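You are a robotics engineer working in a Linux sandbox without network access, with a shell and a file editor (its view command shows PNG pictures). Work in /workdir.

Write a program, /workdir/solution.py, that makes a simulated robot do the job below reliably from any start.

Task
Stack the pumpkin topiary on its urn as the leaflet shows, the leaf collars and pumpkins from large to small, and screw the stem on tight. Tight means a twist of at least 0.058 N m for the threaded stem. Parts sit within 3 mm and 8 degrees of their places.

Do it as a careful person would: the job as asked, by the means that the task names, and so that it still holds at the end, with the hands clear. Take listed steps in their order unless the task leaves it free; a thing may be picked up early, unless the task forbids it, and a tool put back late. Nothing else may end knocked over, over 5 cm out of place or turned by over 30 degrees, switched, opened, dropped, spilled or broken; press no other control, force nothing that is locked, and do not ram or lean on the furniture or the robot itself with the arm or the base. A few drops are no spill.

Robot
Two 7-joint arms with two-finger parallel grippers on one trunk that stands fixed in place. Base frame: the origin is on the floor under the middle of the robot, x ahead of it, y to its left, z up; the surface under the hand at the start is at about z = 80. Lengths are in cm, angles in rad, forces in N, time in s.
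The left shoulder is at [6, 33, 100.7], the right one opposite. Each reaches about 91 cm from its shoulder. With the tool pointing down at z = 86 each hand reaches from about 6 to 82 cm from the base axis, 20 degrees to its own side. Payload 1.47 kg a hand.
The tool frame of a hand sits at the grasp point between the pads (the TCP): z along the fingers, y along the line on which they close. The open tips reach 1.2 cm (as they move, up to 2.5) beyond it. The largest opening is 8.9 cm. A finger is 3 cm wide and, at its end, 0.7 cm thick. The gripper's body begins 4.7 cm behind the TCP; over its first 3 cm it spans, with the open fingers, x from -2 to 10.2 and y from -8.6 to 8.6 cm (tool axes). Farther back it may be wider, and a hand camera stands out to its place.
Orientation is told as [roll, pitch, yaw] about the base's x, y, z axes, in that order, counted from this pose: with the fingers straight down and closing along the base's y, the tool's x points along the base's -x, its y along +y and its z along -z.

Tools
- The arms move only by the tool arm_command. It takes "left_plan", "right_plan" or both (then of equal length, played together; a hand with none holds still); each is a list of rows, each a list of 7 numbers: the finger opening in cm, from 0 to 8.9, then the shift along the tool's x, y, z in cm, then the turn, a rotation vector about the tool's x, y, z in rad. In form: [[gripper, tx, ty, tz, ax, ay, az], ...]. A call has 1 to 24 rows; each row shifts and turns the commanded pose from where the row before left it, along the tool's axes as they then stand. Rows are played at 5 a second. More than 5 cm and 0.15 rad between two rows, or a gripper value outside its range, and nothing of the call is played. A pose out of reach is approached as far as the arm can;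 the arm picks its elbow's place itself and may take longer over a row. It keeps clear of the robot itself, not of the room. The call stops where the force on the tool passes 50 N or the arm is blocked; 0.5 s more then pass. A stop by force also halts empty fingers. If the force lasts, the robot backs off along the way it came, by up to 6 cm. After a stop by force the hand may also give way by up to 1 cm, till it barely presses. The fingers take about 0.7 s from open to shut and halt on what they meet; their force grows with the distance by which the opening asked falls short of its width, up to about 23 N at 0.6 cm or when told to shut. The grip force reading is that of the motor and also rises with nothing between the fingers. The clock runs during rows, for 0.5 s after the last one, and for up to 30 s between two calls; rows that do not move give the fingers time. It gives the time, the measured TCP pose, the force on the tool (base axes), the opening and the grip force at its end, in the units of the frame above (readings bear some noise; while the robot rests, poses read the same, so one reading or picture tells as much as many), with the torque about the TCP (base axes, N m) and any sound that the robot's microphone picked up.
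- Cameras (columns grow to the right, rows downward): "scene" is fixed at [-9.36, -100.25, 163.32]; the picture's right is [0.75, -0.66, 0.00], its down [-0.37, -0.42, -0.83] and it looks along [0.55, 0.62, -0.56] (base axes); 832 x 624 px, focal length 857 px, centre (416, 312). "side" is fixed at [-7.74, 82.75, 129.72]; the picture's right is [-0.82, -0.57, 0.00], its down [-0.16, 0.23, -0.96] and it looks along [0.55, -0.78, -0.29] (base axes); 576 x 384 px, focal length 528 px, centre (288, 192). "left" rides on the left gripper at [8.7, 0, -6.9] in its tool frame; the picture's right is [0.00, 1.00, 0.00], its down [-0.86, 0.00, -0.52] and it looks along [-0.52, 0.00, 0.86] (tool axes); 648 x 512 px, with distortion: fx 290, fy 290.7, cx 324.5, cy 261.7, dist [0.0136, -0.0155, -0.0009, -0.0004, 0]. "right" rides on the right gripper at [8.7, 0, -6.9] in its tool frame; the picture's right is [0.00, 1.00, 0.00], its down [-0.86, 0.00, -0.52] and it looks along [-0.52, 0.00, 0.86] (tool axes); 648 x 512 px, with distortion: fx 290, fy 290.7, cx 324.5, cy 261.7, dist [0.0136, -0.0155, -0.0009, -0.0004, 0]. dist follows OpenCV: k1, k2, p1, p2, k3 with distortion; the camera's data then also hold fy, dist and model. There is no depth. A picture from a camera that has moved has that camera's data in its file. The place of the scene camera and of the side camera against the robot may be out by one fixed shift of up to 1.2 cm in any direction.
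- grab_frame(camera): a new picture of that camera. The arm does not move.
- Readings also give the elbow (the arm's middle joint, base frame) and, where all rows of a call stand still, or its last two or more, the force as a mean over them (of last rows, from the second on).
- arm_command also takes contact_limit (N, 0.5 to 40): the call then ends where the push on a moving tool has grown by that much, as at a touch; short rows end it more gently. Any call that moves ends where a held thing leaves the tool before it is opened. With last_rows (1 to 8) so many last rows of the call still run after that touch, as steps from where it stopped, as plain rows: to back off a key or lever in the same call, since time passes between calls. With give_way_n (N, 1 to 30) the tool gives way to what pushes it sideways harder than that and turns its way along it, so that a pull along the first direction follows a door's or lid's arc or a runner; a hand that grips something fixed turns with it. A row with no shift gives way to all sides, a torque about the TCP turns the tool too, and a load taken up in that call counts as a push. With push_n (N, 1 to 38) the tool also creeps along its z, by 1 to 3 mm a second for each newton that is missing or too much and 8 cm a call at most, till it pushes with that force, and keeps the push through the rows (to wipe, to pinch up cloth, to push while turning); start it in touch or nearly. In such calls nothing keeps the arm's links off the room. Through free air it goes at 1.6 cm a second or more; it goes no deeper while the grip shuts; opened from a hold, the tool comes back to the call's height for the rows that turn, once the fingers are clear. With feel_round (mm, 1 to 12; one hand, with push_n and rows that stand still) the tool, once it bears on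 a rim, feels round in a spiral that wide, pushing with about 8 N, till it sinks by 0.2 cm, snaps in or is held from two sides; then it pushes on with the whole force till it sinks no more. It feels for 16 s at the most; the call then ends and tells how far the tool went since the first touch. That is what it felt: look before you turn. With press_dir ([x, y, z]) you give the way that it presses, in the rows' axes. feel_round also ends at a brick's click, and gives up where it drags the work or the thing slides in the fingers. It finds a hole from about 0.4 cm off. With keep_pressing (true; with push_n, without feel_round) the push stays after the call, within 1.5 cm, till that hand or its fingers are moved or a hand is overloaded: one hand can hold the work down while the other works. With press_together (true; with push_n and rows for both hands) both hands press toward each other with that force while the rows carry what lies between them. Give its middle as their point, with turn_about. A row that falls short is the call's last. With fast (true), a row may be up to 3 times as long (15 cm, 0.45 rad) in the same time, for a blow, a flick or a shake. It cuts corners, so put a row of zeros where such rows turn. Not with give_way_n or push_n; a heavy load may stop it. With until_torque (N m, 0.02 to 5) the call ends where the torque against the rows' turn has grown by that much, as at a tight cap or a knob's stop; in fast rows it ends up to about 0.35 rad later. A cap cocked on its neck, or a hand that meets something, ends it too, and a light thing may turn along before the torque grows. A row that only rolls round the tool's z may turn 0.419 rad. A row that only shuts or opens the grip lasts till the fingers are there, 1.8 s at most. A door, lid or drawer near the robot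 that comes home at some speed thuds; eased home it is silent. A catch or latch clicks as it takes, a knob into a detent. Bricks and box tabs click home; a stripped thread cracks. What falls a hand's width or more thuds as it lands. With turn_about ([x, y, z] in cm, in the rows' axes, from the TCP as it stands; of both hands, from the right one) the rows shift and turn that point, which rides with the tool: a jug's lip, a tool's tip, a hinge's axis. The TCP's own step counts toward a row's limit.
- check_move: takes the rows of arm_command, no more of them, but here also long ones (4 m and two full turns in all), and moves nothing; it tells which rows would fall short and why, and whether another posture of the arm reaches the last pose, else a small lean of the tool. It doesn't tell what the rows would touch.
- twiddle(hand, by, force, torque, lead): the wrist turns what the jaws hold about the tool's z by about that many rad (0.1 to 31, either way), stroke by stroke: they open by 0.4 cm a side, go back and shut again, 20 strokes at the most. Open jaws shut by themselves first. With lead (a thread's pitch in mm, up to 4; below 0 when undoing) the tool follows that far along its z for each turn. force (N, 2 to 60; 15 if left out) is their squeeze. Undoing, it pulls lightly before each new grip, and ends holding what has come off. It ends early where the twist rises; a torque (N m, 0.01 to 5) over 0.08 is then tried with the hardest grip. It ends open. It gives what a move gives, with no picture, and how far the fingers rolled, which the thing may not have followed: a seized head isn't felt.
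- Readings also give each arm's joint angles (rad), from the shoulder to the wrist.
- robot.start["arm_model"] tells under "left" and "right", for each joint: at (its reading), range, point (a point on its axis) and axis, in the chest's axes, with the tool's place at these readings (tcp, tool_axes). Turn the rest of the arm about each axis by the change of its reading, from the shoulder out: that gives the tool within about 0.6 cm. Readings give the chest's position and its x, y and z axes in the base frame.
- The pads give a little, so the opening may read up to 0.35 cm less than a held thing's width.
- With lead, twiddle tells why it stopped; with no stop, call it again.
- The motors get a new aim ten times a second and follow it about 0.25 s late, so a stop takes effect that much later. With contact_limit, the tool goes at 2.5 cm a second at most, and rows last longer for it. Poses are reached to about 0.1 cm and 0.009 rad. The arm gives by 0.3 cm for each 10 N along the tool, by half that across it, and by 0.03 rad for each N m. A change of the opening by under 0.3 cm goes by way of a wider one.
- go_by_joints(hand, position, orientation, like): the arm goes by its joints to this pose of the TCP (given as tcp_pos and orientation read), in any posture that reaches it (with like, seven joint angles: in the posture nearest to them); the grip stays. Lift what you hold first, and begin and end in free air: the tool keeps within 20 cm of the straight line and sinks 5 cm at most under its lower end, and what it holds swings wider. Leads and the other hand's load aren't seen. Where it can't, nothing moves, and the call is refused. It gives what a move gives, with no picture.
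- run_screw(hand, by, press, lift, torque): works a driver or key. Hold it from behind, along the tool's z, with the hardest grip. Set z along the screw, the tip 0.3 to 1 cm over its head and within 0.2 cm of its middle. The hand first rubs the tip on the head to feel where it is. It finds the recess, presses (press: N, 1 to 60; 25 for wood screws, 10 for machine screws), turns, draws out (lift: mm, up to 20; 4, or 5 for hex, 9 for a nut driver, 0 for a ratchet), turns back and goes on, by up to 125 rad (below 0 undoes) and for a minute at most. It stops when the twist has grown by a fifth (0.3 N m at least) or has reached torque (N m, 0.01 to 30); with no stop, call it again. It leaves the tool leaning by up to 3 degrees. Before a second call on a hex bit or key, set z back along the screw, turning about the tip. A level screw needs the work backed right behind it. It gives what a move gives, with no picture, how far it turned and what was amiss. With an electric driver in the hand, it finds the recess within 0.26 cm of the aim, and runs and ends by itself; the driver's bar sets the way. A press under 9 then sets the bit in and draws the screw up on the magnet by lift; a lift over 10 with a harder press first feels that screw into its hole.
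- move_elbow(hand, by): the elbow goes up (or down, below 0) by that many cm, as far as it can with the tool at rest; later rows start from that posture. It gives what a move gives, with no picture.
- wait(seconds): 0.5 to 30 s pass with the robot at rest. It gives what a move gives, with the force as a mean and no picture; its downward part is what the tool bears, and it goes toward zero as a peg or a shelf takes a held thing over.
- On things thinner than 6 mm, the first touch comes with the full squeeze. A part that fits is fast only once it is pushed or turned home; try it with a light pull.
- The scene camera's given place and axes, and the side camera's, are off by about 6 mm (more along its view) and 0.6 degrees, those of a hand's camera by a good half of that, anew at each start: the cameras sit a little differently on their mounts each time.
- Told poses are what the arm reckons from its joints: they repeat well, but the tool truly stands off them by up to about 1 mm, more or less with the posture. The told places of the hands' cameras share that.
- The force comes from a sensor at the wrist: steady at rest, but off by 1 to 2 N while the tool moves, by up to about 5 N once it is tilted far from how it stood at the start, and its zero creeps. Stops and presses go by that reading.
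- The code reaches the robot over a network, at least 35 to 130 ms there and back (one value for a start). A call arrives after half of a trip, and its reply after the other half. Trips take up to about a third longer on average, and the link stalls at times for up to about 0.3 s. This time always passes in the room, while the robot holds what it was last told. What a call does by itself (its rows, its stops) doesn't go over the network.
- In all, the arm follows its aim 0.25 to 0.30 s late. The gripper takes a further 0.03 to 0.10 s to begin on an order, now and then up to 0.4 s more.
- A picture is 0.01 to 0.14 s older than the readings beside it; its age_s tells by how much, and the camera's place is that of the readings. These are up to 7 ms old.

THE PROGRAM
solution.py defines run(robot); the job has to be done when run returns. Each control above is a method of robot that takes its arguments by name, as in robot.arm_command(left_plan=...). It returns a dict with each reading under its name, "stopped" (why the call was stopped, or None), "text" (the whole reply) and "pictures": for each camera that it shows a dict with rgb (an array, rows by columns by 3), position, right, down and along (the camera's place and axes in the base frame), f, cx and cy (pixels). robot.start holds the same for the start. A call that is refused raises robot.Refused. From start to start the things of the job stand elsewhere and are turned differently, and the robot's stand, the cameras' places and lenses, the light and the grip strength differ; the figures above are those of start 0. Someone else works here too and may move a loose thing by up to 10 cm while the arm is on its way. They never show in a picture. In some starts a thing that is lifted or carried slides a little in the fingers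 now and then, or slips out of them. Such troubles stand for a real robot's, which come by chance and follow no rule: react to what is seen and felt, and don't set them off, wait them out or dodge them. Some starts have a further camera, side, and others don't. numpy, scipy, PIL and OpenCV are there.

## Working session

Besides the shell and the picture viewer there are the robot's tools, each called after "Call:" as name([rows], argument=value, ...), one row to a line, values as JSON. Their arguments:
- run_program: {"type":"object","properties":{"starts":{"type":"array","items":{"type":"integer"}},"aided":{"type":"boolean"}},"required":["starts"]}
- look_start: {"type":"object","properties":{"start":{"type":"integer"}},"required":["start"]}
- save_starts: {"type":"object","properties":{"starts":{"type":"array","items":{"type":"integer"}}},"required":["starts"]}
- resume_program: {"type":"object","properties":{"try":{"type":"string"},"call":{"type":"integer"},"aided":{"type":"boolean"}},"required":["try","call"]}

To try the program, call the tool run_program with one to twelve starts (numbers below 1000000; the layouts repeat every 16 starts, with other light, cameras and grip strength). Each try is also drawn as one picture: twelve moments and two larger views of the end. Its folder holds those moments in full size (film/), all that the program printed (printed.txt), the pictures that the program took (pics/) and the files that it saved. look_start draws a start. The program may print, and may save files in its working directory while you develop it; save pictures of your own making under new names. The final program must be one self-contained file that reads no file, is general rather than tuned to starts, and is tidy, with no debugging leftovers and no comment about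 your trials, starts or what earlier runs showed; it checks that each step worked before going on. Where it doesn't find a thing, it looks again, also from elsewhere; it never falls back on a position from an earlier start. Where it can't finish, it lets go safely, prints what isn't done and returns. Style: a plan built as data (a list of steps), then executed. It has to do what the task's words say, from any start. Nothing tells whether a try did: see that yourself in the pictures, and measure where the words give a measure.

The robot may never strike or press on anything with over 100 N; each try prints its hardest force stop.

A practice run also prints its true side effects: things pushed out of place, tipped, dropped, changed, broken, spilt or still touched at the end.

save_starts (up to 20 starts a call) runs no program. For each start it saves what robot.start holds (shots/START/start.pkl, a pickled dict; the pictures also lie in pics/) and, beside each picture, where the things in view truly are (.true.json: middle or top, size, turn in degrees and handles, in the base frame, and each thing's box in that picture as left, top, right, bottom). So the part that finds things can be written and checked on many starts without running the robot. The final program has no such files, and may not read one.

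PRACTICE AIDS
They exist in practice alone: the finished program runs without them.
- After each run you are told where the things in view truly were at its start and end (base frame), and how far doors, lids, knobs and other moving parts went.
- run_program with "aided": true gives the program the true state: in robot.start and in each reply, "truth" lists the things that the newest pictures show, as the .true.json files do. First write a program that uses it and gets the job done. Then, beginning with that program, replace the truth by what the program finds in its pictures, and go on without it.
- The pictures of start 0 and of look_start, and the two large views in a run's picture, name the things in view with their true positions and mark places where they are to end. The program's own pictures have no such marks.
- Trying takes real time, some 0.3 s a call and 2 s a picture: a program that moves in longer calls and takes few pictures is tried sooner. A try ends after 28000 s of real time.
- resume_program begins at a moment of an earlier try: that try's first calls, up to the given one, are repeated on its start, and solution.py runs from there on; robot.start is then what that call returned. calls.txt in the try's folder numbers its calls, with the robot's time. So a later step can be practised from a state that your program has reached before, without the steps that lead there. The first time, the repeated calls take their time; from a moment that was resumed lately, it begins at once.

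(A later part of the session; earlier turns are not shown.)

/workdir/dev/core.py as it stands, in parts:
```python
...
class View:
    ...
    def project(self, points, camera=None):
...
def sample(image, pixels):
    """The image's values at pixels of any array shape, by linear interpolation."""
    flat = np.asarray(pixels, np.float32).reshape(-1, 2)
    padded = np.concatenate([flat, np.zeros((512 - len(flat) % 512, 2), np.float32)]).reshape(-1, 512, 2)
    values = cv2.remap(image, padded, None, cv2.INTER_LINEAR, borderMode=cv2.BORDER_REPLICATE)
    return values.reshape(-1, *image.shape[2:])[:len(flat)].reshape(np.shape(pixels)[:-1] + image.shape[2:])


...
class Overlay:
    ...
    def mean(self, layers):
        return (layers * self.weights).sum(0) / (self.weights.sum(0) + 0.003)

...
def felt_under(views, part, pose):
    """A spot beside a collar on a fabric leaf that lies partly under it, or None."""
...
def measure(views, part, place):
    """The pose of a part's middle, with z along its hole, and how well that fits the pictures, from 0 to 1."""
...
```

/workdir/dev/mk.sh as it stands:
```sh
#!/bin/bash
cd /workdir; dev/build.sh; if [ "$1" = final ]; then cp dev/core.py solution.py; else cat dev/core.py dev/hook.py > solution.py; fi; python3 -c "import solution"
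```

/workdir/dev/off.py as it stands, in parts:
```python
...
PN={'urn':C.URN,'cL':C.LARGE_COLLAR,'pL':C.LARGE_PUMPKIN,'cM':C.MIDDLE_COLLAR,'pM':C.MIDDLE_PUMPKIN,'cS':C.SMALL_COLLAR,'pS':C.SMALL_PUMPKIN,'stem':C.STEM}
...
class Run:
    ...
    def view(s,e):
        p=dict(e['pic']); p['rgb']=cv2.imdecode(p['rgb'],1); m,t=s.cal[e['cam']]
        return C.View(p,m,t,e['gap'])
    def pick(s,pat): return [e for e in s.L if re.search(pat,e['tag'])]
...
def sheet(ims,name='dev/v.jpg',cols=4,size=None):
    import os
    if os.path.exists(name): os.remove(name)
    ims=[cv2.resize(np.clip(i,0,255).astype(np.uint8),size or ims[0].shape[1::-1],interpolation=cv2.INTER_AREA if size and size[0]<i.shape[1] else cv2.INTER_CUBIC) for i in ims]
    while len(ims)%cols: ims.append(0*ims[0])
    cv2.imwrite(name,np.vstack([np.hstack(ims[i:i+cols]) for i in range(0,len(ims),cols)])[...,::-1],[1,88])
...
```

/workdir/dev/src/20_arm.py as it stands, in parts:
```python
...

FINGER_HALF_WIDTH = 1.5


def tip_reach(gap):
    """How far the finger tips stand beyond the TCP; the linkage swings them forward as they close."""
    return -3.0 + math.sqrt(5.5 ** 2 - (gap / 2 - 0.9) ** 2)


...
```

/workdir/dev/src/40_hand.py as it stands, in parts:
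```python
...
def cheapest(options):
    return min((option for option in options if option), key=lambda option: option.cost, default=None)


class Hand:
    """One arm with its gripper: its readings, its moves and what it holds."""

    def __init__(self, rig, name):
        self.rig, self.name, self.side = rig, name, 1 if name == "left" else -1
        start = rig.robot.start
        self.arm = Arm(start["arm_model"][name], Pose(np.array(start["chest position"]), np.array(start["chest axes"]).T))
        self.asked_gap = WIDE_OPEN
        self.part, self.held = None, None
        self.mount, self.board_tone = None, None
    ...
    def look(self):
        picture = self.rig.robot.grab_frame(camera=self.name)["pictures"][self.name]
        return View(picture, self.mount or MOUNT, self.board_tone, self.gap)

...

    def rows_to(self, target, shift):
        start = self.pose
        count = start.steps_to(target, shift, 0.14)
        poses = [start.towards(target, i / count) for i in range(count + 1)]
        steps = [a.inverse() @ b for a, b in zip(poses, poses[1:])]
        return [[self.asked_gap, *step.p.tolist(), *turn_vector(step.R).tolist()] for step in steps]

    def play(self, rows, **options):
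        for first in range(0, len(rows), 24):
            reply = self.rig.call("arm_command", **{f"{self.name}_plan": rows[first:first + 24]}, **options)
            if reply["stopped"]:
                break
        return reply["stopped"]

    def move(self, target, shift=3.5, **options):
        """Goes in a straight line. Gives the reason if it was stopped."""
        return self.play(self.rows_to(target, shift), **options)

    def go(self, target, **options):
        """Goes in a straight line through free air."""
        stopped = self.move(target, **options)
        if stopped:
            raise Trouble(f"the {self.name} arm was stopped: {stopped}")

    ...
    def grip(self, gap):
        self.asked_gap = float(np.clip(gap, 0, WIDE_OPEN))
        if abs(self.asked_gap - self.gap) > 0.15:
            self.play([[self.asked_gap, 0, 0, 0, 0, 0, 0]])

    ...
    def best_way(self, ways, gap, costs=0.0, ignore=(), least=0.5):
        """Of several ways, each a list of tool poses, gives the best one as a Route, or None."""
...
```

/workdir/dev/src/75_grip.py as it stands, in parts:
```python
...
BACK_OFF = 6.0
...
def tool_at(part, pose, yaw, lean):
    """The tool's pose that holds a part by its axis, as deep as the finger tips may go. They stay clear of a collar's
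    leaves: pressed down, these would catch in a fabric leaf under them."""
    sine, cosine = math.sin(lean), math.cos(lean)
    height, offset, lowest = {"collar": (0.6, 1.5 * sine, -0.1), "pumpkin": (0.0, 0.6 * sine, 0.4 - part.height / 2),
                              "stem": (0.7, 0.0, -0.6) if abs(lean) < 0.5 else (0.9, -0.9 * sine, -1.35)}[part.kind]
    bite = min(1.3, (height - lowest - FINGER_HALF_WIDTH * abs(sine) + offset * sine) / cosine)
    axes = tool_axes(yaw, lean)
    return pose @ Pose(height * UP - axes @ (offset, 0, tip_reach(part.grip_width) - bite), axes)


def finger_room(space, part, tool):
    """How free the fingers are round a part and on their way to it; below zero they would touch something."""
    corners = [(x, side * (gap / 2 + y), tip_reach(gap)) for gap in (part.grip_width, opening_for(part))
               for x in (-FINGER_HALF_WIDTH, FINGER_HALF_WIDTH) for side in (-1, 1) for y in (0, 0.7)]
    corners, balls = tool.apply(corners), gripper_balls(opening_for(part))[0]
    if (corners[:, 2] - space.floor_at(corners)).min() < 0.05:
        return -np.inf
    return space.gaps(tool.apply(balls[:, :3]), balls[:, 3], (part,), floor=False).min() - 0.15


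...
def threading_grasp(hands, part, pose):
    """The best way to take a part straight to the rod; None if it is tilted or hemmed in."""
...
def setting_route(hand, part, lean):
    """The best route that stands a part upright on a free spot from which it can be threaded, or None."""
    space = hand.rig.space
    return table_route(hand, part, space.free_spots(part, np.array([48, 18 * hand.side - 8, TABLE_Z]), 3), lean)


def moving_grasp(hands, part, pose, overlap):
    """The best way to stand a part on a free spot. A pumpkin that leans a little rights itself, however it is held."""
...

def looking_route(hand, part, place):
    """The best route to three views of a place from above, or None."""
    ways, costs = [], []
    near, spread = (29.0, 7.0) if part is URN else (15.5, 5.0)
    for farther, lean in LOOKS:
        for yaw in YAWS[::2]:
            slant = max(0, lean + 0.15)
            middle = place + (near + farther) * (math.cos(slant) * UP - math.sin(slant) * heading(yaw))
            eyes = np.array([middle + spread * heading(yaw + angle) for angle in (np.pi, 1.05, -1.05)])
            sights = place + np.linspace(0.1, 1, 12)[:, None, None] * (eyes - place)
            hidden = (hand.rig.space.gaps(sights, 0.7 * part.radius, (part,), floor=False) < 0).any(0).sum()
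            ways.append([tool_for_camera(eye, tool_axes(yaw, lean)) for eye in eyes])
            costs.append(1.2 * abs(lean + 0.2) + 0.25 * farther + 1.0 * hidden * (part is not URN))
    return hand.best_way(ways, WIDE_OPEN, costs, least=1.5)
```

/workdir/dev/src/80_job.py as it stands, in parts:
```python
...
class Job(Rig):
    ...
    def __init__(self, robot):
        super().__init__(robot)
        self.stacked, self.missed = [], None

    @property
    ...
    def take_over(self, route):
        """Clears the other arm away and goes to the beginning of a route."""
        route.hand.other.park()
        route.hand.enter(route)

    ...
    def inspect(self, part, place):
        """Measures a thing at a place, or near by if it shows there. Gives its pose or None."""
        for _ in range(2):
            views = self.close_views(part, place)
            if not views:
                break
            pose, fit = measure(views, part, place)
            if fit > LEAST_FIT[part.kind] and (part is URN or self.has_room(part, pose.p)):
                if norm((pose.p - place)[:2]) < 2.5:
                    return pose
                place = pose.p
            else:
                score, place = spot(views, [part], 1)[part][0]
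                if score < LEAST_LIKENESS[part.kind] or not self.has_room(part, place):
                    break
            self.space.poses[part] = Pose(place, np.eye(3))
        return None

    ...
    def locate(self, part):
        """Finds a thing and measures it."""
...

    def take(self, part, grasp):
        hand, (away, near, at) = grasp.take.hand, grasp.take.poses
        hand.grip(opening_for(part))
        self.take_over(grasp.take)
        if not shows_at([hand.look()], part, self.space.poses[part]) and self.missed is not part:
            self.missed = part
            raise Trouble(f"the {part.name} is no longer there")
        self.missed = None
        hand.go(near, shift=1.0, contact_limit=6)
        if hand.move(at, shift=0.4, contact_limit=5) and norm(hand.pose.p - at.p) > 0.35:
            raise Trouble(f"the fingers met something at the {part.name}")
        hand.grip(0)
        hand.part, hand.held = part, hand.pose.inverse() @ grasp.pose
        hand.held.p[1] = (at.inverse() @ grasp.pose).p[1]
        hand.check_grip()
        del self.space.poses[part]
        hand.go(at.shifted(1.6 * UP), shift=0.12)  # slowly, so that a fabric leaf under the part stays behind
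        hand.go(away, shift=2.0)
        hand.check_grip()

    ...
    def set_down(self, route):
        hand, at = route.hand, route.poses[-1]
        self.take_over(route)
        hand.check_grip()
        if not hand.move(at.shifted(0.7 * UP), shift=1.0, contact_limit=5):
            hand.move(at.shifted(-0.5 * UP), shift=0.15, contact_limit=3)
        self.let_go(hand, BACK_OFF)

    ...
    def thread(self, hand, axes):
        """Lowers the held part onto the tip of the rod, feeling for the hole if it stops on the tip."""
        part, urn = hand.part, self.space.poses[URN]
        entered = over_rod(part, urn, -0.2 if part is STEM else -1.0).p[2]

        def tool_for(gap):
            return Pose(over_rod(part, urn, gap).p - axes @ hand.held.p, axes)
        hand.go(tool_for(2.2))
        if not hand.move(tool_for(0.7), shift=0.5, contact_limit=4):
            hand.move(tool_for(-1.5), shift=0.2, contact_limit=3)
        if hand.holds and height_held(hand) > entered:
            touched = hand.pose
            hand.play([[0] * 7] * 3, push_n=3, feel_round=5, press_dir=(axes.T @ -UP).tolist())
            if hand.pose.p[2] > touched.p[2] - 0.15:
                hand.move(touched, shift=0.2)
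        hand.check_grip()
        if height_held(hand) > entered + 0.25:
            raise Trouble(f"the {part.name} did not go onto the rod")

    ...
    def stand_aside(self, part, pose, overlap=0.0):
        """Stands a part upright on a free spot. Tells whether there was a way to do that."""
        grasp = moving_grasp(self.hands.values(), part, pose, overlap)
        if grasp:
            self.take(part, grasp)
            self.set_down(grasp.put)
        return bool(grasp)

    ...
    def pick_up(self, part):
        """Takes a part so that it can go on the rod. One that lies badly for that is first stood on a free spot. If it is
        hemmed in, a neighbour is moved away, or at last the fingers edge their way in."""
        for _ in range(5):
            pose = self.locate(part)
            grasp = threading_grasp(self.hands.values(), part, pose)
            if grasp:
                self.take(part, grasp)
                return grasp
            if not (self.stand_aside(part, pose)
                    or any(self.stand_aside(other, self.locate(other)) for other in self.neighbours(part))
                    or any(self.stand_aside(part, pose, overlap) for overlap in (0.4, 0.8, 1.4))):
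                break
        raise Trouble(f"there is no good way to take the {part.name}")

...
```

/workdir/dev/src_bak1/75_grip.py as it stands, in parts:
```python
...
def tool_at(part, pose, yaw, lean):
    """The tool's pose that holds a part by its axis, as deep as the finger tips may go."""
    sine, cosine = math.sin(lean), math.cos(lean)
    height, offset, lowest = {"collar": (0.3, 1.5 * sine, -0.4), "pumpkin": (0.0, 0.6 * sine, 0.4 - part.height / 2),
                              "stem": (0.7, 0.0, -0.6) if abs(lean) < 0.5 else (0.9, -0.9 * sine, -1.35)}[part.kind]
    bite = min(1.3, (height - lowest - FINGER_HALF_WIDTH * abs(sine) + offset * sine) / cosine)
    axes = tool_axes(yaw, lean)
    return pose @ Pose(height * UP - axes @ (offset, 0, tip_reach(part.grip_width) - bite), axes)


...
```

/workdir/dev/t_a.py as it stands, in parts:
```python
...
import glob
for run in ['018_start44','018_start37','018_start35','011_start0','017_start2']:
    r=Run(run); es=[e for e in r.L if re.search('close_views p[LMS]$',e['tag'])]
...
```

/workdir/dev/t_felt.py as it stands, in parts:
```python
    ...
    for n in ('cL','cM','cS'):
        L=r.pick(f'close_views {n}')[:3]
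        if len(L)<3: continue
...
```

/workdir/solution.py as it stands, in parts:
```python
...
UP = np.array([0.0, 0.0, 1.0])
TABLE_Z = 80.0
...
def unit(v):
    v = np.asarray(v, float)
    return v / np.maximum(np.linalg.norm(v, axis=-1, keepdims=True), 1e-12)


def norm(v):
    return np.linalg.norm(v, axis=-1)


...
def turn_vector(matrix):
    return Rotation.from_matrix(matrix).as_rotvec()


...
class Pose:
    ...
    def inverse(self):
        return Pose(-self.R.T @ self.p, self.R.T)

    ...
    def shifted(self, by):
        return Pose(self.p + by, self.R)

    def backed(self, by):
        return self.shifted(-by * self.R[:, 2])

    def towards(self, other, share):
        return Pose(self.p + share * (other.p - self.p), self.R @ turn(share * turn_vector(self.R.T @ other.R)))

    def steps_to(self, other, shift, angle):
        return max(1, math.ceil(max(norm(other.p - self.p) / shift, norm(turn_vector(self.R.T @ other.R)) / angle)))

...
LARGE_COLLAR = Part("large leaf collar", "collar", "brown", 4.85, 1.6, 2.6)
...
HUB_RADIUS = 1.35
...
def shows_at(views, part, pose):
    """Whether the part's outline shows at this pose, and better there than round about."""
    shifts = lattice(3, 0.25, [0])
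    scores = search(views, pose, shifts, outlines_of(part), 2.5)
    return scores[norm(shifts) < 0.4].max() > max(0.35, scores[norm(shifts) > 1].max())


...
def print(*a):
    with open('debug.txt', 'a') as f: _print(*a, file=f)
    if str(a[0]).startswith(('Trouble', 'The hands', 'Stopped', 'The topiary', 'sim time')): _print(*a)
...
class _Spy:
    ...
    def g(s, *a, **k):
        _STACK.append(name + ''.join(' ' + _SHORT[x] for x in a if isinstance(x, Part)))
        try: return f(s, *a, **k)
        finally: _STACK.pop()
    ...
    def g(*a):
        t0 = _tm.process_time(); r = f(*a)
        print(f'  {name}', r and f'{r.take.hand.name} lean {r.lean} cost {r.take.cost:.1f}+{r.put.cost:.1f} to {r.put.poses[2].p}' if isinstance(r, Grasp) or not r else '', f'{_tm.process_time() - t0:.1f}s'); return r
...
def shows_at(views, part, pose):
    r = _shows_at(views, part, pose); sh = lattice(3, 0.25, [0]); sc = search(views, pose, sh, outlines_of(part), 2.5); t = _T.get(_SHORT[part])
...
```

View /workdir/dev/v.jpg

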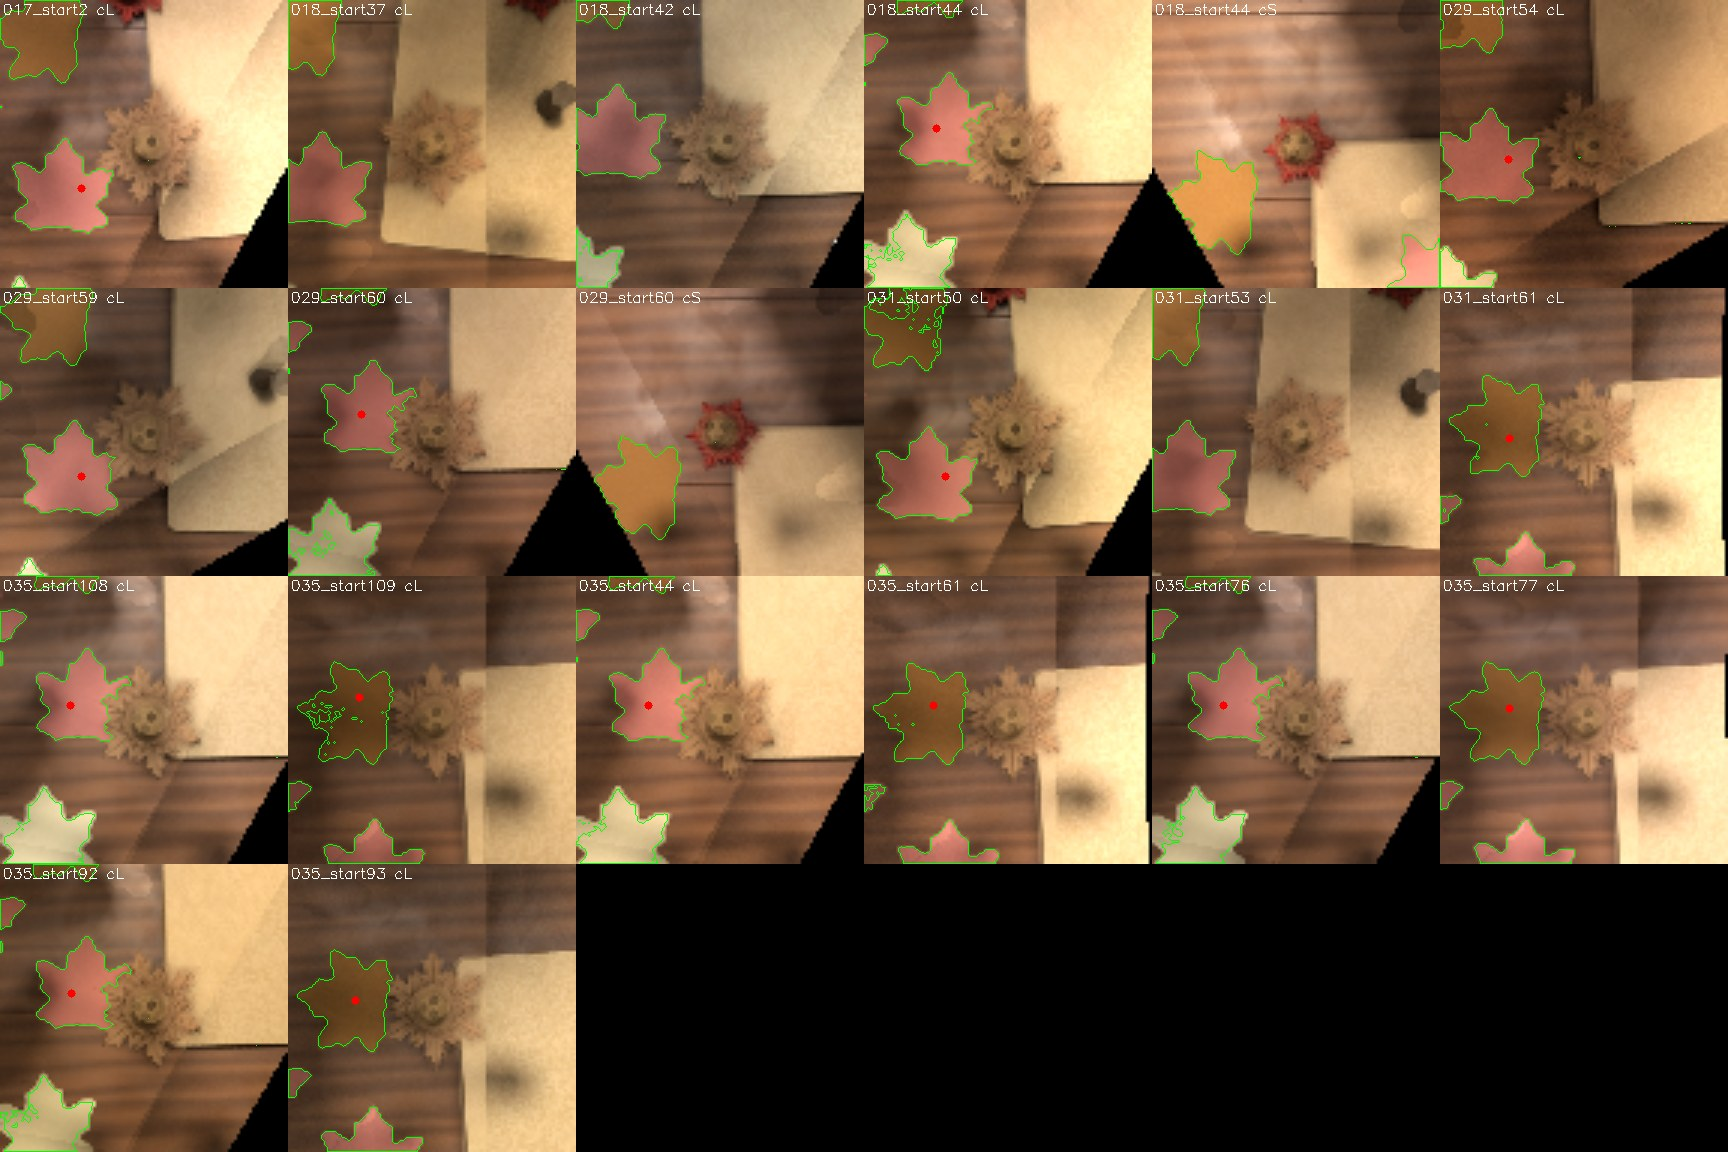

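```bash
cd /workdir && python3 - <<'E'
p='dev/src/75_grip.py'; s=open(p).read()
s=s.replace('''    """The tool's pose that holds a part by its axis, as deep as the finger tips may go. They stay clear of a collar's
    leaves: pressed down, these would catch in a fabric leaf under them."""''','''    """The tool's pose that holds a part by its axis, as deep as the finger tips may go."""''')
s=s.replace('''def looking_route(hand, part, place):''','''def parting_route(hand, part, pose, spot, gaps):
    """The best route on which the fingers, opening through these gaps, part a collar from the fabric leaf under it:
    one tip draws the leaf away from the spot, and the other, a little higher, keeps the collar back by its hub."""
    outward = unit((spot - pose.p) * (1, 1, 0))
    rise = pose.backed(-part.height / 2).p[2] - HUB_RADIUS * (pose.axis @ outward) - 0.4 - TABLE_Z
    ways = []
    for side in (1, -1):
        poses = []
        for gap in gaps:
            slant = math.asin(min(rise / (gap + 2 * FINGER_TIP), 0.6))
            y, z = side * (math.cos(slant) * outward - math.sin(slant) * UP), -math.cos(slant) * UP - math.sin(slant) * outward
            axes = np.column_stack([np.cross(y, z), y, z])
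            tip = axes @ (0, side * (gap / 2 + FINGER_TIP), tip_reach(gap))
            poses.append(Pose(spot + 0.6 * (gap - gaps[0]) * outward - tip, axes))
        ways.append([poses[0].shifted(BACK_OFF * UP), *poses])
    return hand.best_way(ways, gaps[-1], ignore=(part,), least=0.3)


def looking_route(hand, part, place):''')
open(p,'w').write(s)
p='dev/src/20_arm.py'; s=open(p).read()
s=s.replace('FINGER_HALF_WIDTH = 1.5\n','FINGER_HALF_WIDTH = 1.5\nFINGER_TIP = 0.7\n')
open(p,'w').write(s)
p='dev/src/75_grip.py'; s=open(p).read()
s=s.replace('for y in (0, 0.7)]','for y in (0, FINGER_TIP)]')
open(p,'w').write(s)

p='dev/src/40_hand.py'; s=open(p).read()
s=s.replace('''    def rows_to(self, target, shift):
        start = self.pose
        count = start.steps_to(target, shift, 0.14)
        poses = [start.towards(target, i / count) for i in range(count + 1)]
        steps = [a.inverse() @ b for a, b in zip(poses, poses[1:])]
        return [[self.asked_gap, *step.p.tolist(), *turn_vector(step.R).tolist()] for step in steps]

''','')
s=s.replace('''        return self.play(self.rows_to(target, shift), **options)
''','''        count = self.pose.steps_to(target, shift, 0.14)
        poses = [self.pose.towards(target, i / count) for i in range(count + 1)]
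        return self.play(rows_along(poses, [self.asked_gap] * count), **options)
''')
s=s.replace('''class Hand:
''','''def rows_along(poses, gaps):
    """The rows that lead from the first pose through the others, with these finger gaps."""
    steps = [a.inverse() @ b for a, b in zip(poses, poses[1:])]
    return [[float(gap), *step.p.tolist(), *turn_vector(step.R).tolist()] for gap, step in zip(gaps, steps)]


class Hand:
''')
open(p,'w').write(s)

p='dev/src/80_job.py'; s=open(p).read()
s=s.replace('''        self.stacked, self.missed = [], None
''','''        self.stacked, self.eased, self.missed, self.close_up = [], [], None, []
''')
s=s.replace('''                if norm((pose.p - place)[:2]) < 2.5:
                    return pose
''','''                if norm((pose.p - place)[:2]) < 2.5:
                    self.close_up = views
                    return pose
''')
s=s.replace('''    def take(self, part, grasp):''','''    def ease_off(self, part, pose, spot):
        """Draws a fabric leaf out from under a collar, which would otherwise catch it and take it along."""
        gaps = norm((spot - pose.p)[:2]) - HUB_RADIUS - 2 * FINGER_TIP - 0.3 + np.linspace(0, 5, 15)
        route = cheapest(parting_route(hand, part, pose, spot, gaps) for hand in self.free_hands)
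        if route is None:
            return
        hand, (_, first, *rest) = route.hand, route.poses
        hand.grip(gaps[0])
        self.take_over(route)
        if shows_at([hand.look()], part, pose):
            self.eased.append(part)
            hand.go(first.shifted(0.6 * UP), shift=1.0, contact_limit=4)
            hand.move(first.shifted(-0.5 * UP), shift=0.15, contact_limit=2)
            hand.play(rows_along([first] * 4 + rest, [gaps[0]] * 2 + list(gaps)), push_n=4, press_dir=(first.R.T @ -UP).tolist())
            hand.asked_gap = gaps[-1]
            hand.go(hand.pose.shifted(UP), shift=0.2)
            hand.go(hand.pose.shifted(BACK_OFF * UP))

    def get_ready(self, part):
        """Finds a part and sees to it that nothing clings to it. Gives its pose."""
        for _ in range(3):
            pose = self.locate(part)
            spot = felt_under(self.close_up, part, pose) if part.kind == "collar" and part not in self.eased else None
            if spot is None:
                return pose
            self.ease_off(part, pose, spot)
        return self.locate(part)

    def take(self, part, grasp):''')
s=s.replace('''            pose = self.locate(part)
            grasp = threading_grasp''','''            pose = self.get_ready(part)
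            grasp = threading_grasp''')
s=s.replace('self.stand_aside(other, self.locate(other))','self.stand_aside(other, self.get_ready(other))')
s=s.replace("shift=0.12)  # slowly, so that a fabric leaf under the part stays behind","shift=0.2)")
s=s.replace("spot = felt_under","felt = felt_under").replace("            if spot is None:\n                return pose\n            self.ease_off(part, pose, spot)","            if felt is None:\n                return pose\n            self.ease_off(part, pose, felt)")
s=s.replace("def ease_off(self, part, pose, spot)","def ease_off(self, part, pose, felt)").replace("norm((spot - pose.p)[:2]) - HUB","norm((felt - pose.p)[:2]) - HUB").replace("parting_route(hand, part, pose, spot, gaps)","parting_route(hand, part, pose, felt, gaps)")
open(p,'w').write(s)
p='dev/src/75_grip.py'; s=open(p).read()
s=s.replace("def parting_route(hand, part, pose, spot, gaps)","def parting_route(hand, part, pose, felt, gaps)").replace("unit((spot - pose.p)","unit((felt - pose.p)").replace("Pose(spot + 0.6","Pose(felt + 0.6").replace("one tip draws the leaf away from the spot, and","one tip comes down at felt and draws the leaf away, and")
open(p,'w').write(s)
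E
cat > dev/exp_first.py <<'E'

def _others(job):
    d = job.robot.grab_frame(camera='scene'); return [(t['name'], np.array(t['centre']), np.array(t.get('own_corners', np.zeros((4, 3)))), t.get('yaw', 0)) for t in d['truth'] if t['name'].startswith('fabric') or 'board' in t['name']]
def _first(job):
    part = LARGE_COLLAR; before = _others(job)
    pose = job.get_ready(part); g = threading_grasp(job.hands.values(), part, pose) or moving_grasp(job.hands.values(), part, pose, 0)
    job.take(part, g)
    job.set_down(setting_route(g.take.hand, part, g.lean))
    yaw = lambda o: np.degrees(math.atan2(*(o[0] + o[3] - o[1] - o[2])[1::-1]))
    for n, c, o, y in _others(job):
        m = min((b for b in before if b[0] == n), key=lambda b: norm(b[1] - c))
        if norm(m[1] - c) > 0.15: print('sim time', n, m[1], 'moved', c - m[1], 'turn %.0f' % (yaw(o) - yaw(m[2]) + y - m[3]), 'eased', len(job.eased))
PLAN = [PLAN[0], ('x', _first)]
E
dev/mk.sh && cat dev/exp_first.py >> solution.py && python3 -c "import solution"
```

```text
(no output)
```

Call:
run_program(starts=[76,77,50,54,59,93], aided=true)

```text
start 76: the program ran to its end; ended at 152 s after 99 calls; force stops 0; side effects: none; picture: runs/041_start76/film.png
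truly, at the start (base frame, cm): topiary urn middle [67.5, 1.9, 91.5], turned 79.0 degrees; leaf collar middle [71.2, -40.2, 81.3], turned -81.0 degrees; large topiary pumpkin middle [54.3, 27.8, 83.1], turned -178.0 degrees; leaf collar middle [49.1, -20.6, 81.1], turned -9.0 degrees; middle-sized topiary pumpkin middle [49.8, -2.1, 81.9], turned -38.0 degrees; leaf collar middle [51.6, -39.9, 81.4], turned -55.0 degrees; small topiary pumpkin middle [60.2, 14.3, 82.5], turned -157.0 degrees; threaded stem middle [58.1, -7.1, 81.7], turned 145.0 degrees; topiary pumpkin board middle [61.1, 22.6, 80.4], turned -96.0 degrees; mini pumpkin middle [63.0, 44.5, 83.6], turned -5.0 degrees; wooden crate middle [60.0, 51.0, 85.5], turned 0.0 degrees; tall foam gourd middle [62.0, 51.7, 87.5], turned -76.0 degrees; topiary collar board middle [62.6, -26.8, 80.4], turned -89.0 degrees
truly, at the end (base frame, cm): topiary urn middle [67.5, 1.9, 91.5], turned 79.0 degrees; leaf collar middle [65.1, -29.0, 81.7], turned -124.0 degrees; large topiary pumpkin middle [54.3, 27.8, 83.1], turned -178.0 degrees; leaf collar middle [49.0, -20.4, 81.1], turned -6.0 degrees; middle-sized topiary pumpkin middle [49.8, -2.1, 81.9], turned -38.0 degrees; leaf collar middle [52.0, -40.0, 81.2], turned -62.0 degrees; small topiary pumpkin middle [60.2, 14.3, 82.5], turned -157.0 degrees; threaded stem middle [58.1, -7.1, 81.7], turned 145.0 degrees; wooden crate middle [60.0, 51.0, 85.5], turned 0.0 degrees; fabric maple leaf middle [56.5, -46.3, 80.0], its own corners [[60.6, -44.9, 80.0], [52.8, -43.9, 80.0], [51.9, -48.3, 80.0], [60.4, -49.4, 80.0]], 100% lying open; tall foam gourd middle [62.0, 51.7, 87.5], turned -76.0 degrees
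truly, parts that move: lantern door turns from 0 (shut) to 120 (open) degrees: 0 at the start, 0 to 0 on the way, 0 at the end; middle bench drawer slides from 0 (shut) to 360 (open) mm: 0 at the start, 0 to 0 on the way, 0 at the end
sim time topiary collar board [ 62.6 -26.8  80.4] moved [0.2 0.9 0. ] turn 2 eased 1
Stopped: min() iterable argument is empty. Not done: x
sim time 152.1 calls 99 pics 17 cpu 9

start 77: the program ran to its end; ended at 150 s after 91 calls; force stops 0; side effects: none; picture: runs/041_start77/film.png
truly, at the start (base frame, cm): topiary urn middle [46.8, -4.8, 91.5], turned 83.0 degrees; leaf collar middle [51.9, -45.0, 81.2], turned -28.0 degrees; large topiary pumpkin middle [44.0, 23.8, 82.6], turned 97.0 degrees; leaf collar middle [66.2, -9.3, 80.8], turned -13.0 degrees; middle-sized topiary pumpkin middle [76.3, 18.7, 81.9], turned 54.0 degrees; leaf collar middle [45.6, -24.5, 81.4], turned 44.0 degrees; small topiary pumpkin middle [55.0, 2.1, 81.6], turned 170.0 degrees; threaded stem middle [63.5, 1.4, 81.7], turned -115.0 degrees; topiary pumpkin board middle [56.0, 17.6, 80.4], turned -87.0 degrees; mini pumpkin middle [51.7, 38.0, 83.6], turned 118.0 degrees; topiary collar board middle [58.8, -30.6, 80.4], turned -87.0 degrees; middle bench drawer middle [40.7, -9.0, 66.9], slid to 0.0 (shut 0.0, open 36.0); mini pumpkin middle [58.0, 39.5, 83.6], turned -5.0 degrees
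truly, at the end (base frame, cm): topiary urn middle [46.8, -4.8, 91.5], turned 83.0 degrees; leaf collar middle [59.9, -32.9, 81.7], turned 10.0 degrees; large topiary pumpkin middle [44.0, 23.8, 82.6], turned 97.0 degrees; leaf collar middle [66.2, -9.3, 80.8], turned -13.0 degrees; middle-sized topiary pumpkin middle [76.3, 18.7, 81.9], turned 54.0 degrees; leaf collar middle [45.6, -23.8, 81.2], turned 54.0 degrees; small topiary pumpkin middle [55.0, 2.1, 81.6], turned 170.0 degrees; threaded stem middle [63.5, 1.4, 81.7], turned -115.0 degrees; mini pumpkin middle [51.7, 38.0, 83.6], turned 118.0 degrees; tall foam gourd middle [57.0, 46.7, 87.5], turned -76.0 degrees; wooden crate middle [55.0, 46.0, 85.5], turned 0.0 degrees; fabric maple leaf middle [50.9, -54.2, 80.0], its own corners [[55.1, -52.9, 80.0], [47.3, -51.7, 80.0], [46.3, -56.1, 80.0], [54.8, -57.4, 80.0]], 100% lying open; mini pumpkin middle [58.0, 39.5, 83.6], turned -5.0 degrees
truly, parts that move: middle bench drawer slides from 0 (shut) to 360 (open) mm: 0 at the start, 0 to 0 on the way, 0 at the end; lantern door turns from 0 (shut) to 120 (open) degrees: 0 at the start, 0 to 0 on the way, 0 at the end
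sim time topiary collar board [ 58.8 -30.6  80.4] moved [0.2 0.7 0. ] turn -2 eased 1
Stopped: min() iterable argument is empty. Not done: x
sim time 150.4 calls 91 pics 17 cpu 9

start 50: the program ran to its end; ended at 145 s after 96 calls; force stops 0; side effects: none; picture: runs/041_start50/film.png
truly, at the start (base frame, cm): topiary urn middle [54.9, -14.8, 91.5], turned -149.0 degrees; leaf collar middle [65.8, -53.2, 81.5], turned 140.0 degrees; large topiary pumpkin middle [69.5, -4.2, 82.7], turned -4.0 degrees; leaf collar middle [55.6, -32.1, 81.7], turned 12.0 degrees; middle-sized topiary pumpkin middle [81.8, 15.2, 81.9], turned 176.0 degrees; leaf collar middle [52.8, -54.3, 81.5], turned 76.0 degrees; small topiary pumpkin middle [62.5, 13.4, 82.5], turned 97.0 degrees; threaded stem middle [52.8, -0.8, 80.9], turned -90.0 degrees; wooden crate middle [60.0, 36.0, 85.5], turned 0.0 degrees; mini pumpkin middle [63.0, 29.5, 83.6], turned -5.0 degrees; tall foam gourd middle [62.0, 36.7, 87.5], turned -76.0 degrees; topiary pumpkin board middle [64.7, 6.3, 80.4], turned -88.0 degrees
truly, at the end (base frame, cm): topiary urn middle [54.9, -14.8, 91.5], turned -149.0 degrees; leaf collar middle [37.8, -15.9, 80.8], turned -165.0 degrees; large topiary pumpkin middle [69.5, -4.2, 82.7], turned -4.0 degrees; leaf collar middle [55.6, -32.1, 81.7], turned 12.0 degrees; middle-sized topiary pumpkin middle [81.8, 15.2, 81.9], turned 176.0 degrees; leaf collar middle [52.8, -54.3, 81.5], turned 76.0 degrees; small topiary pumpkin middle [62.5, 13.4, 82.5], turned 97.0 degrees; threaded stem middle [52.8, -0.8, 80.9], turned -90.0 degrees; tall foam gourd middle [62.0, 36.7, 87.5], turned -76.0 degrees; wooden crate middle [60.0, 36.0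, 85.5], turned 0.0 degrees; mini pumpkin middle [56.7, 28.0, 83.6], turned 118.0 degrees
truly, parts that move: middle bench drawer slides from 0 (shut) to 360 (open) mm: 0 at the start, 0 to 0 on the way, 0 at the end; right bench drawer slides from 0 (shut) to 360 (open) mm: 0 at the start, 0 to 0 on the way, 0 at the end
Stopped: min() iterable argument is empty. Not done: x
sim time 145.0 calls 96 pics 22 cpu 11

start 54: the program ran to its end; ended at 150 s after 96 calls; force stops 0; side effects: none; picture: runs/041_start54/film.png
truly, at the start (base frame, cm): topiary urn middle [65.8, -14.0, 91.5], turned -89.0 degrees; leaf collar middle [63.2, -52.0, 81.5], turned 49.0 degrees; large topiary pumpkin middle [54.8, -21.0, 82.2], turned -50.0 degrees; leaf collar middle [61.8, -35.8, 81.7], turned -22.0 degrees; middle-sized topiary pumpkin middle [58.3, 10.6, 82.8], turned 12.0 degrees; leaf collar middle [46.8, -53.6, 81.1], turned -143.0 degrees; small topiary pumpkin middle [45.2, -6.4, 81.6], turned -41.0 degrees; threaded stem middle [51.2, -38.9, 82.6], turned 169.0 degrees; mini pumpkin middle [51.7, 28.0, 83.6], turned 118.0 degrees; topiary pumpkin board middle [59.2, 4.2, 80.4], turned -101.0 degrees; mini pumpkin middle [58.0, 29.5, 83.6], turned -5.0 degrees; wooden crate middle [55.0, 36.0, 85.5], turned 0.0 degrees; tall foam gourd middle [57.0, 36.7, 87.5], turned -76.0 degrees
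truly, at the end (base frame, cm): topiary urn middle [65.8, -14.0, 91.5], turned -89.0 degrees; leaf collar middle [39.0, -40.1, 80.8], turned 90.0 degrees; large topiary pumpkin middle [54.8, -21.0, 82.2], turned -50.0 degrees; leaf collar middle [61.8, -35.8, 81.7], turned -22.0 degrees; middle-sized topiary pumpkin middle [58.3, 10.6, 82.8], turned 12.0 degrees; leaf collar middle [46.8, -53.6, 81.1], turned -143.0 degrees; small topiary pumpkin middle [45.2, -6.4, 81.6], turned -41.0 degrees; threaded stem middle [51.2, -38.9, 82.6], turned 169.0 degrees; tall foam gourd middle [57.0, 36.7, 87.5], turned -76.0 degrees; wooden crate middle [55.0, 36.0, 85.5], turned 0.0 degrees; mini pumpkin middle [51.7, 28.0, 83.6], turned 118.0 degrees; mini pumpkin middle [58.0, 29.5, 83.6], turned -5.0 degrees
truly, parts that move: lantern door turns from 0 (shut) to 120 (open) degrees: 0 at the start, 0 to 0 on the way, 0 at the end; middle bench drawer slides from 0 (shut) to 360 (open) mm: 0 at the start, 0 to 0 on the way, 0 at the end
Stopped: min() iterable argument is empty. Not done: x
sim time 149.6 calls 96 pics 17 cpu 9

start 59: the program ran to its end; ended at 139 s after 90 calls; force stops 0; side effects: none; picture: runs/041_start59/film.png
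truly, at the start (base frame, cm): topiary urn middle [63.0, -13.1, 91.5], turned -137.0 degrees; leaf collar middle [66.2, -54.1, 81.2], turned 53.0 degrees; large topiary pumpkin middle [49.2, 14.2, 82.4], turned 53.0 degrees; leaf collar middle [71.2, -34.4, 81.7], turned 84.0 degrees; middle-sized topiary pumpkin middle [51.3, -6.9, 81.9], turned -85.0 degrees; leaf collar middle [50.0, -20.1, 80.8], turned 57.0 degrees; small topiary pumpkin middle [62.0, -23.9, 81.6], turned 91.0 degrees; threaded stem middle [61.9, -44.7, 82.6], turned -70.0 degrees; topiary pumpkin board middle [61.9, 8.4, 80.4], turned -88.0 degrees; mini pumpkin middle [56.7, 28.0, 83.6], turned 118.0 degrees; fabric maple leaf middle [56.5, -61.3, 80.0], its own corners [[60.6, -59.9, 80.0], [52.8, -58.9, 80.0], [51.9, -63.3, 80.0], [60.4, -64.4, 80.0]], 100% lying open
truly, at the end (base frame, cm): topiary urn middle [63.0, -13.1, 91.5], turned -137.0 degrees; leaf collar middle [42.1, -47.0, 80.8], turned 54.0 degrees; large topiary pumpkin middle [49.2, 14.2, 82.4], turned 53.0 degrees; leaf collar middle [71.2, -34.4, 81.7], turned 84.0 degrees; middle-sized topiary pumpkin middle [51.3, -6.9, 81.9], turned -85.0 degrees; leaf collar middle [50.0, -20.1, 80.8], turned 57.0 degrees; small topiary pumpkin middle [62.0, -23.9, 81.6], turned 91.0 degrees; threaded stem middle [61.9, -44.7, 82.6], turned -70.0 degrees; wooden crate middle [60.0, 36.0, 85.5], turned 0.0 degrees; tall foam gourd middle [62.0, 36.7, 87.5], turned -76.0 degrees; mini pumpkin middle [56.7, 28.0, 83.6], turned 118.0 degrees
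truly, parts that move: right bench drawer slides from 0 (shut) to 360 (open) mm: 0 at the start, 0 to 0 on the way, 0 at the end; middle bench drawer slides from 0 (shut) to 360 (open) mm: 0 at the start, 0 to 0 on the way, 0 at the end
Stopped: min() iterable argument is empty. Not done: x
sim time 139.1 calls 90 pics 22 cpu 11

start 93: the program ran to its end; ended at 153 s after 97 calls; force stops 0; side effects: none; picture: runs/041_start93/film.png
truly, at the start (base frame, cm): topiary urn middle [46.8, -4.8, 91.5], turned 83.0 degrees; leaf collar middle [51.9, -45.0, 81.2], turned -28.0 degrees; large topiary pumpkin middle [44.0, 23.8, 82.6], turned 97.0 degrees; leaf collar middle [66.2, -9.3, 80.8], turned -13.0 degrees; middle-sized topiary pumpkin middle [76.3, 18.7, 81.9], turned 54.0 degrees; leaf collar middle [45.6, -24.5, 81.4], turned 44.0 degrees; small topiary pumpkin middle [55.0, 2.1, 81.6], turned 170.0 degrees; threaded stem middle [63.5, 1.4, 81.7], turned -115.0 degrees; topiary pumpkin board middle [56.0, 17.6, 80.4], turned -87.0 degrees; mini pumpkin middle [51.7, 38.0, 83.6], turned 118.0 degrees; mini pumpkin middle [58.0, 39.5, 83.6], turned -5.0 degrees; wooden crate middle [55.0, 46.0, 85.5], turned 0.0 degrees; tall foam gourd middle [57.0, 46.7, 87.5], turned -76.0 degrees; topiary collar board middle [58.8, -30.6, 80.4], turned -87.0 degrees; middle bench drawer middle [40.7, -9.0, 66.9], slid to 0.0 (shut 0.0, open 36.0); mini pumpkin middle [72.7, 38.0, 83.6], turned -47.0 degrees
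truly, at the end (base frame, cm): topiary urn middle [46.8, -4.8, 91.5], turned 83.0 degrees; leaf collar middle [60.1, -33.1, 81.7], turned 0.0 degrees; large topiary pumpkin middle [44.0, 23.8, 82.6], turned 97.0 degrees; leaf collar middle [66.2, -9.3, 80.8], turned -13.0 degrees; middle-sized topiary pumpkin middle [76.3, 18.7, 81.9], turned 54.0 degrees; leaf collar middle [45.6, -23.8, 81.2], turned 54.0 degrees; small topiary pumpkin middle [55.0, 2.1, 81.6], turned 170.0 degrees; threaded stem middle [63.5, 1.4, 81.7], turned -115.0 degrees; mini pumpkin middle [51.7, 38.0, 83.6], turned 118.0 degrees; tall foam gourd middle [57.0, 46.7, 87.5], turned -76.0 degrees; wooden crate middle [55.0, 46.0, 85.5], turned 0.0 degrees; fabric maple leaf middle [51.1, -54.4, 80.0], its own corners [[55.3, -53.0, 80.0], [47.6, -51.8, 80.0], [46.5, -56.2, 80.0], [55.0, -57.5, 80.0]], 100% lying open; mini pumpkin middle [58.0, 39.5, 83.6], turned -5.0 degrees
truly, parts that move: middle bench drawer slides from 0 (shut) to 360 (open) mm: 0 at the start, 0 to 0 on the way, 0 at the end; lantern door turns from 0 (shut) to 120 (open) degrees: 0 at the start, 0 to 0 on the way, 0 at the end; right bench drawer slides from 0 (shut) to 360 (open) mm: 0 at the start, 0 to 0 on the way, 0 at the end
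sim time topiary collar board [ 58.8 -30.6  80.4] moved [0.1 0.7 0. ] turn -2 eased 1
Stopped: min() iterable argument is empty. Not done: x
sim time 153.0 calls 97 pics 17 cpu 10
```

```bash
cd /workdir && cat dev/lobes.py | head -60; python3 - <<'E'
import sys,os; sys.path.insert(0,'dev')
from off import *
ims=[]
def top(r,n):
    L=r.pick(f'close_views {n}')[:3]; vs=[r.view(e) for e in L]; t=L[-1]['T'][n]; P=PN[n]
    pose,fit=C.measure(vs,P,np.array(t['centre']))
    g=np.linspace(-1,1,240)*P.radius; X,Y=np.meshgrid(g,g); R=np.hypot(X,Y)/P.radius
    Z=P.height/2*np.sqrt(np.clip(1-((R-0.42)/0.55)**2,0,1))
    a=np.radians(t['yaw']); pts=np.stack([X*np.cos(a)-Y*np.sin(a),X*np.sin(a)+Y*np.cos(a),Z],-1)+pose.p
    im=np.mean([C.sample(v.rgb,v.project(pts)) for v in vs],0); im=np.clip(im*200/np.percentile(im[R<0.8],95),0,255).astype(np.uint8).copy()
    cv2.putText(im,f"{r.run} t{t['tilt']}",(2,14),0,0.5,(255,0,0),1); return im
for n,runs in (('pM',('031_start50','031_start51','018_start35','031_start49','031_start53','031_start63')),('pS',('031_start61','018_start46','031_start50','031_start49','031_start51','031_start63'))):
    for run in runs: ims.append(top(Run(run),n))
sheet(ims,cols=6,size=(300,300))
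E
```

```text
import sys,time; sys.path.insert(0,'/workdir/dev')
from data import *
import core
rows={}
for s,f in files():
    L,T,M=load(f)
    for n in ('pL','pM','pS'):
        es=[e for e in L if e['tag']=='close '+n]
        if len(es)<3: continue
        t=es[1]['T'][n]; c=np.array(t['centre']); V=[e['view'] for e in es]; part=PN[n]
        if t['tilt']==118: continue
        pose,q=measure(V,part,c)
        pose=Pose(pose.p,pose.R@turn([0,0,np.radians(t['yaw'])]))
        ang=np.linspace(0.15,1.25,12); P=np.array([circle(part.radius*(0.42+0.55*np.cos(a)),part.height/2*np.sin(a),360)[0] for a in ang])
        N=unit(P/np.array([1,1,0.6])); acc=0; W=0
        for v in V:
            w=np.clip((unit(v.camera.p-pose.apply(P))*(N@pose.R.T)).sum(-1)-0.2,0,1)
            l=sample(v.tones,v.project(pose.apply(P)))[...,0]
            l=ndimage.gaussian_filter1d(l,1.5,1,mode='wrap')-ndimage.gaussian_filter1d(l,6,1,mode='wrap')
            acc=acc+l*w; W=W+w
        g=acc.sum(0)/W.sum(0)
        # outline
        out=[[] for _ in range(360)]
        R=np.zeros(360);Wr=np.zeros(360)
        for v in V:
            eye=pose.inverse().apply(v.camera.p); D=circle(1,count=360)[1]
            aa=np.linspace(-1,1,81); Q=(part.radius*(0.42+0.55*np.cos(aa)))[:,None,None]*D+(part.height/2*np.sin(aa))[:,None,None]*UP
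            Nn=(part.height/2*np.cos(aa))[:,None,None]*D+(part.radius*0.55*np.sin(aa))[:,None,None]*UP
            k=np.abs((unit(eye-Q)*unit(Nn)).sum(-1)).argmin(0); Q=Q[k,np.arange(360)]
            sc=np.linspace(0.8,1.2,41); px=v.project(pose.apply(Q[:,None]*sc[:,None]))
            e=stem_edge(v,px[:,:-6],px[:,6:])*0+np.tanh(norm((sample(v.tones,px[:,:-6])-sample(v.tones,px[:,6:]))/(0.5,0.09,0.15))/2)+colour_edge(part.colour,*(['felt'] if n=='pM' else []))(v,px[:,:-6],px[:,6:])
            r,st_=peak_places(e,sc[3:-3]); r=r-ndimage.gaussian_filter1d(r,15,mode='wrap'); R+=r;Wr+=1
        rows.setdefault(n,[]).append((s,t['tilt'],g,R/Wr))
pickle.dump(rows,open('/workdir/dev/lobes.pkl','wb'))
cols=[]
for n in rows:
    ims=[]
    for s,t,g,r in rows[n]:
        im=np.vstack([np.tile(128+g/g.std()*45,(14,1)),np.tile(128+r*3000,(14,1)),np.zeros((4,360))]); im=cv2.resize(np.uint8(np.clip(im,0,255)),(540,32))
        im=cv2.cvtColor(np.hstack([np.zeros((32,70),np.uint8),im]),cv2.COLOR_GRAY2BGR); ims.append(label(im,f'{s} t{t}'))
    while len(ims)<14: ims.append(ims[0]*0)
    cols.append(np.vstack(ims))
cv2.imwrite('/workdir/dev/v.png',np.hstack(cols))
```

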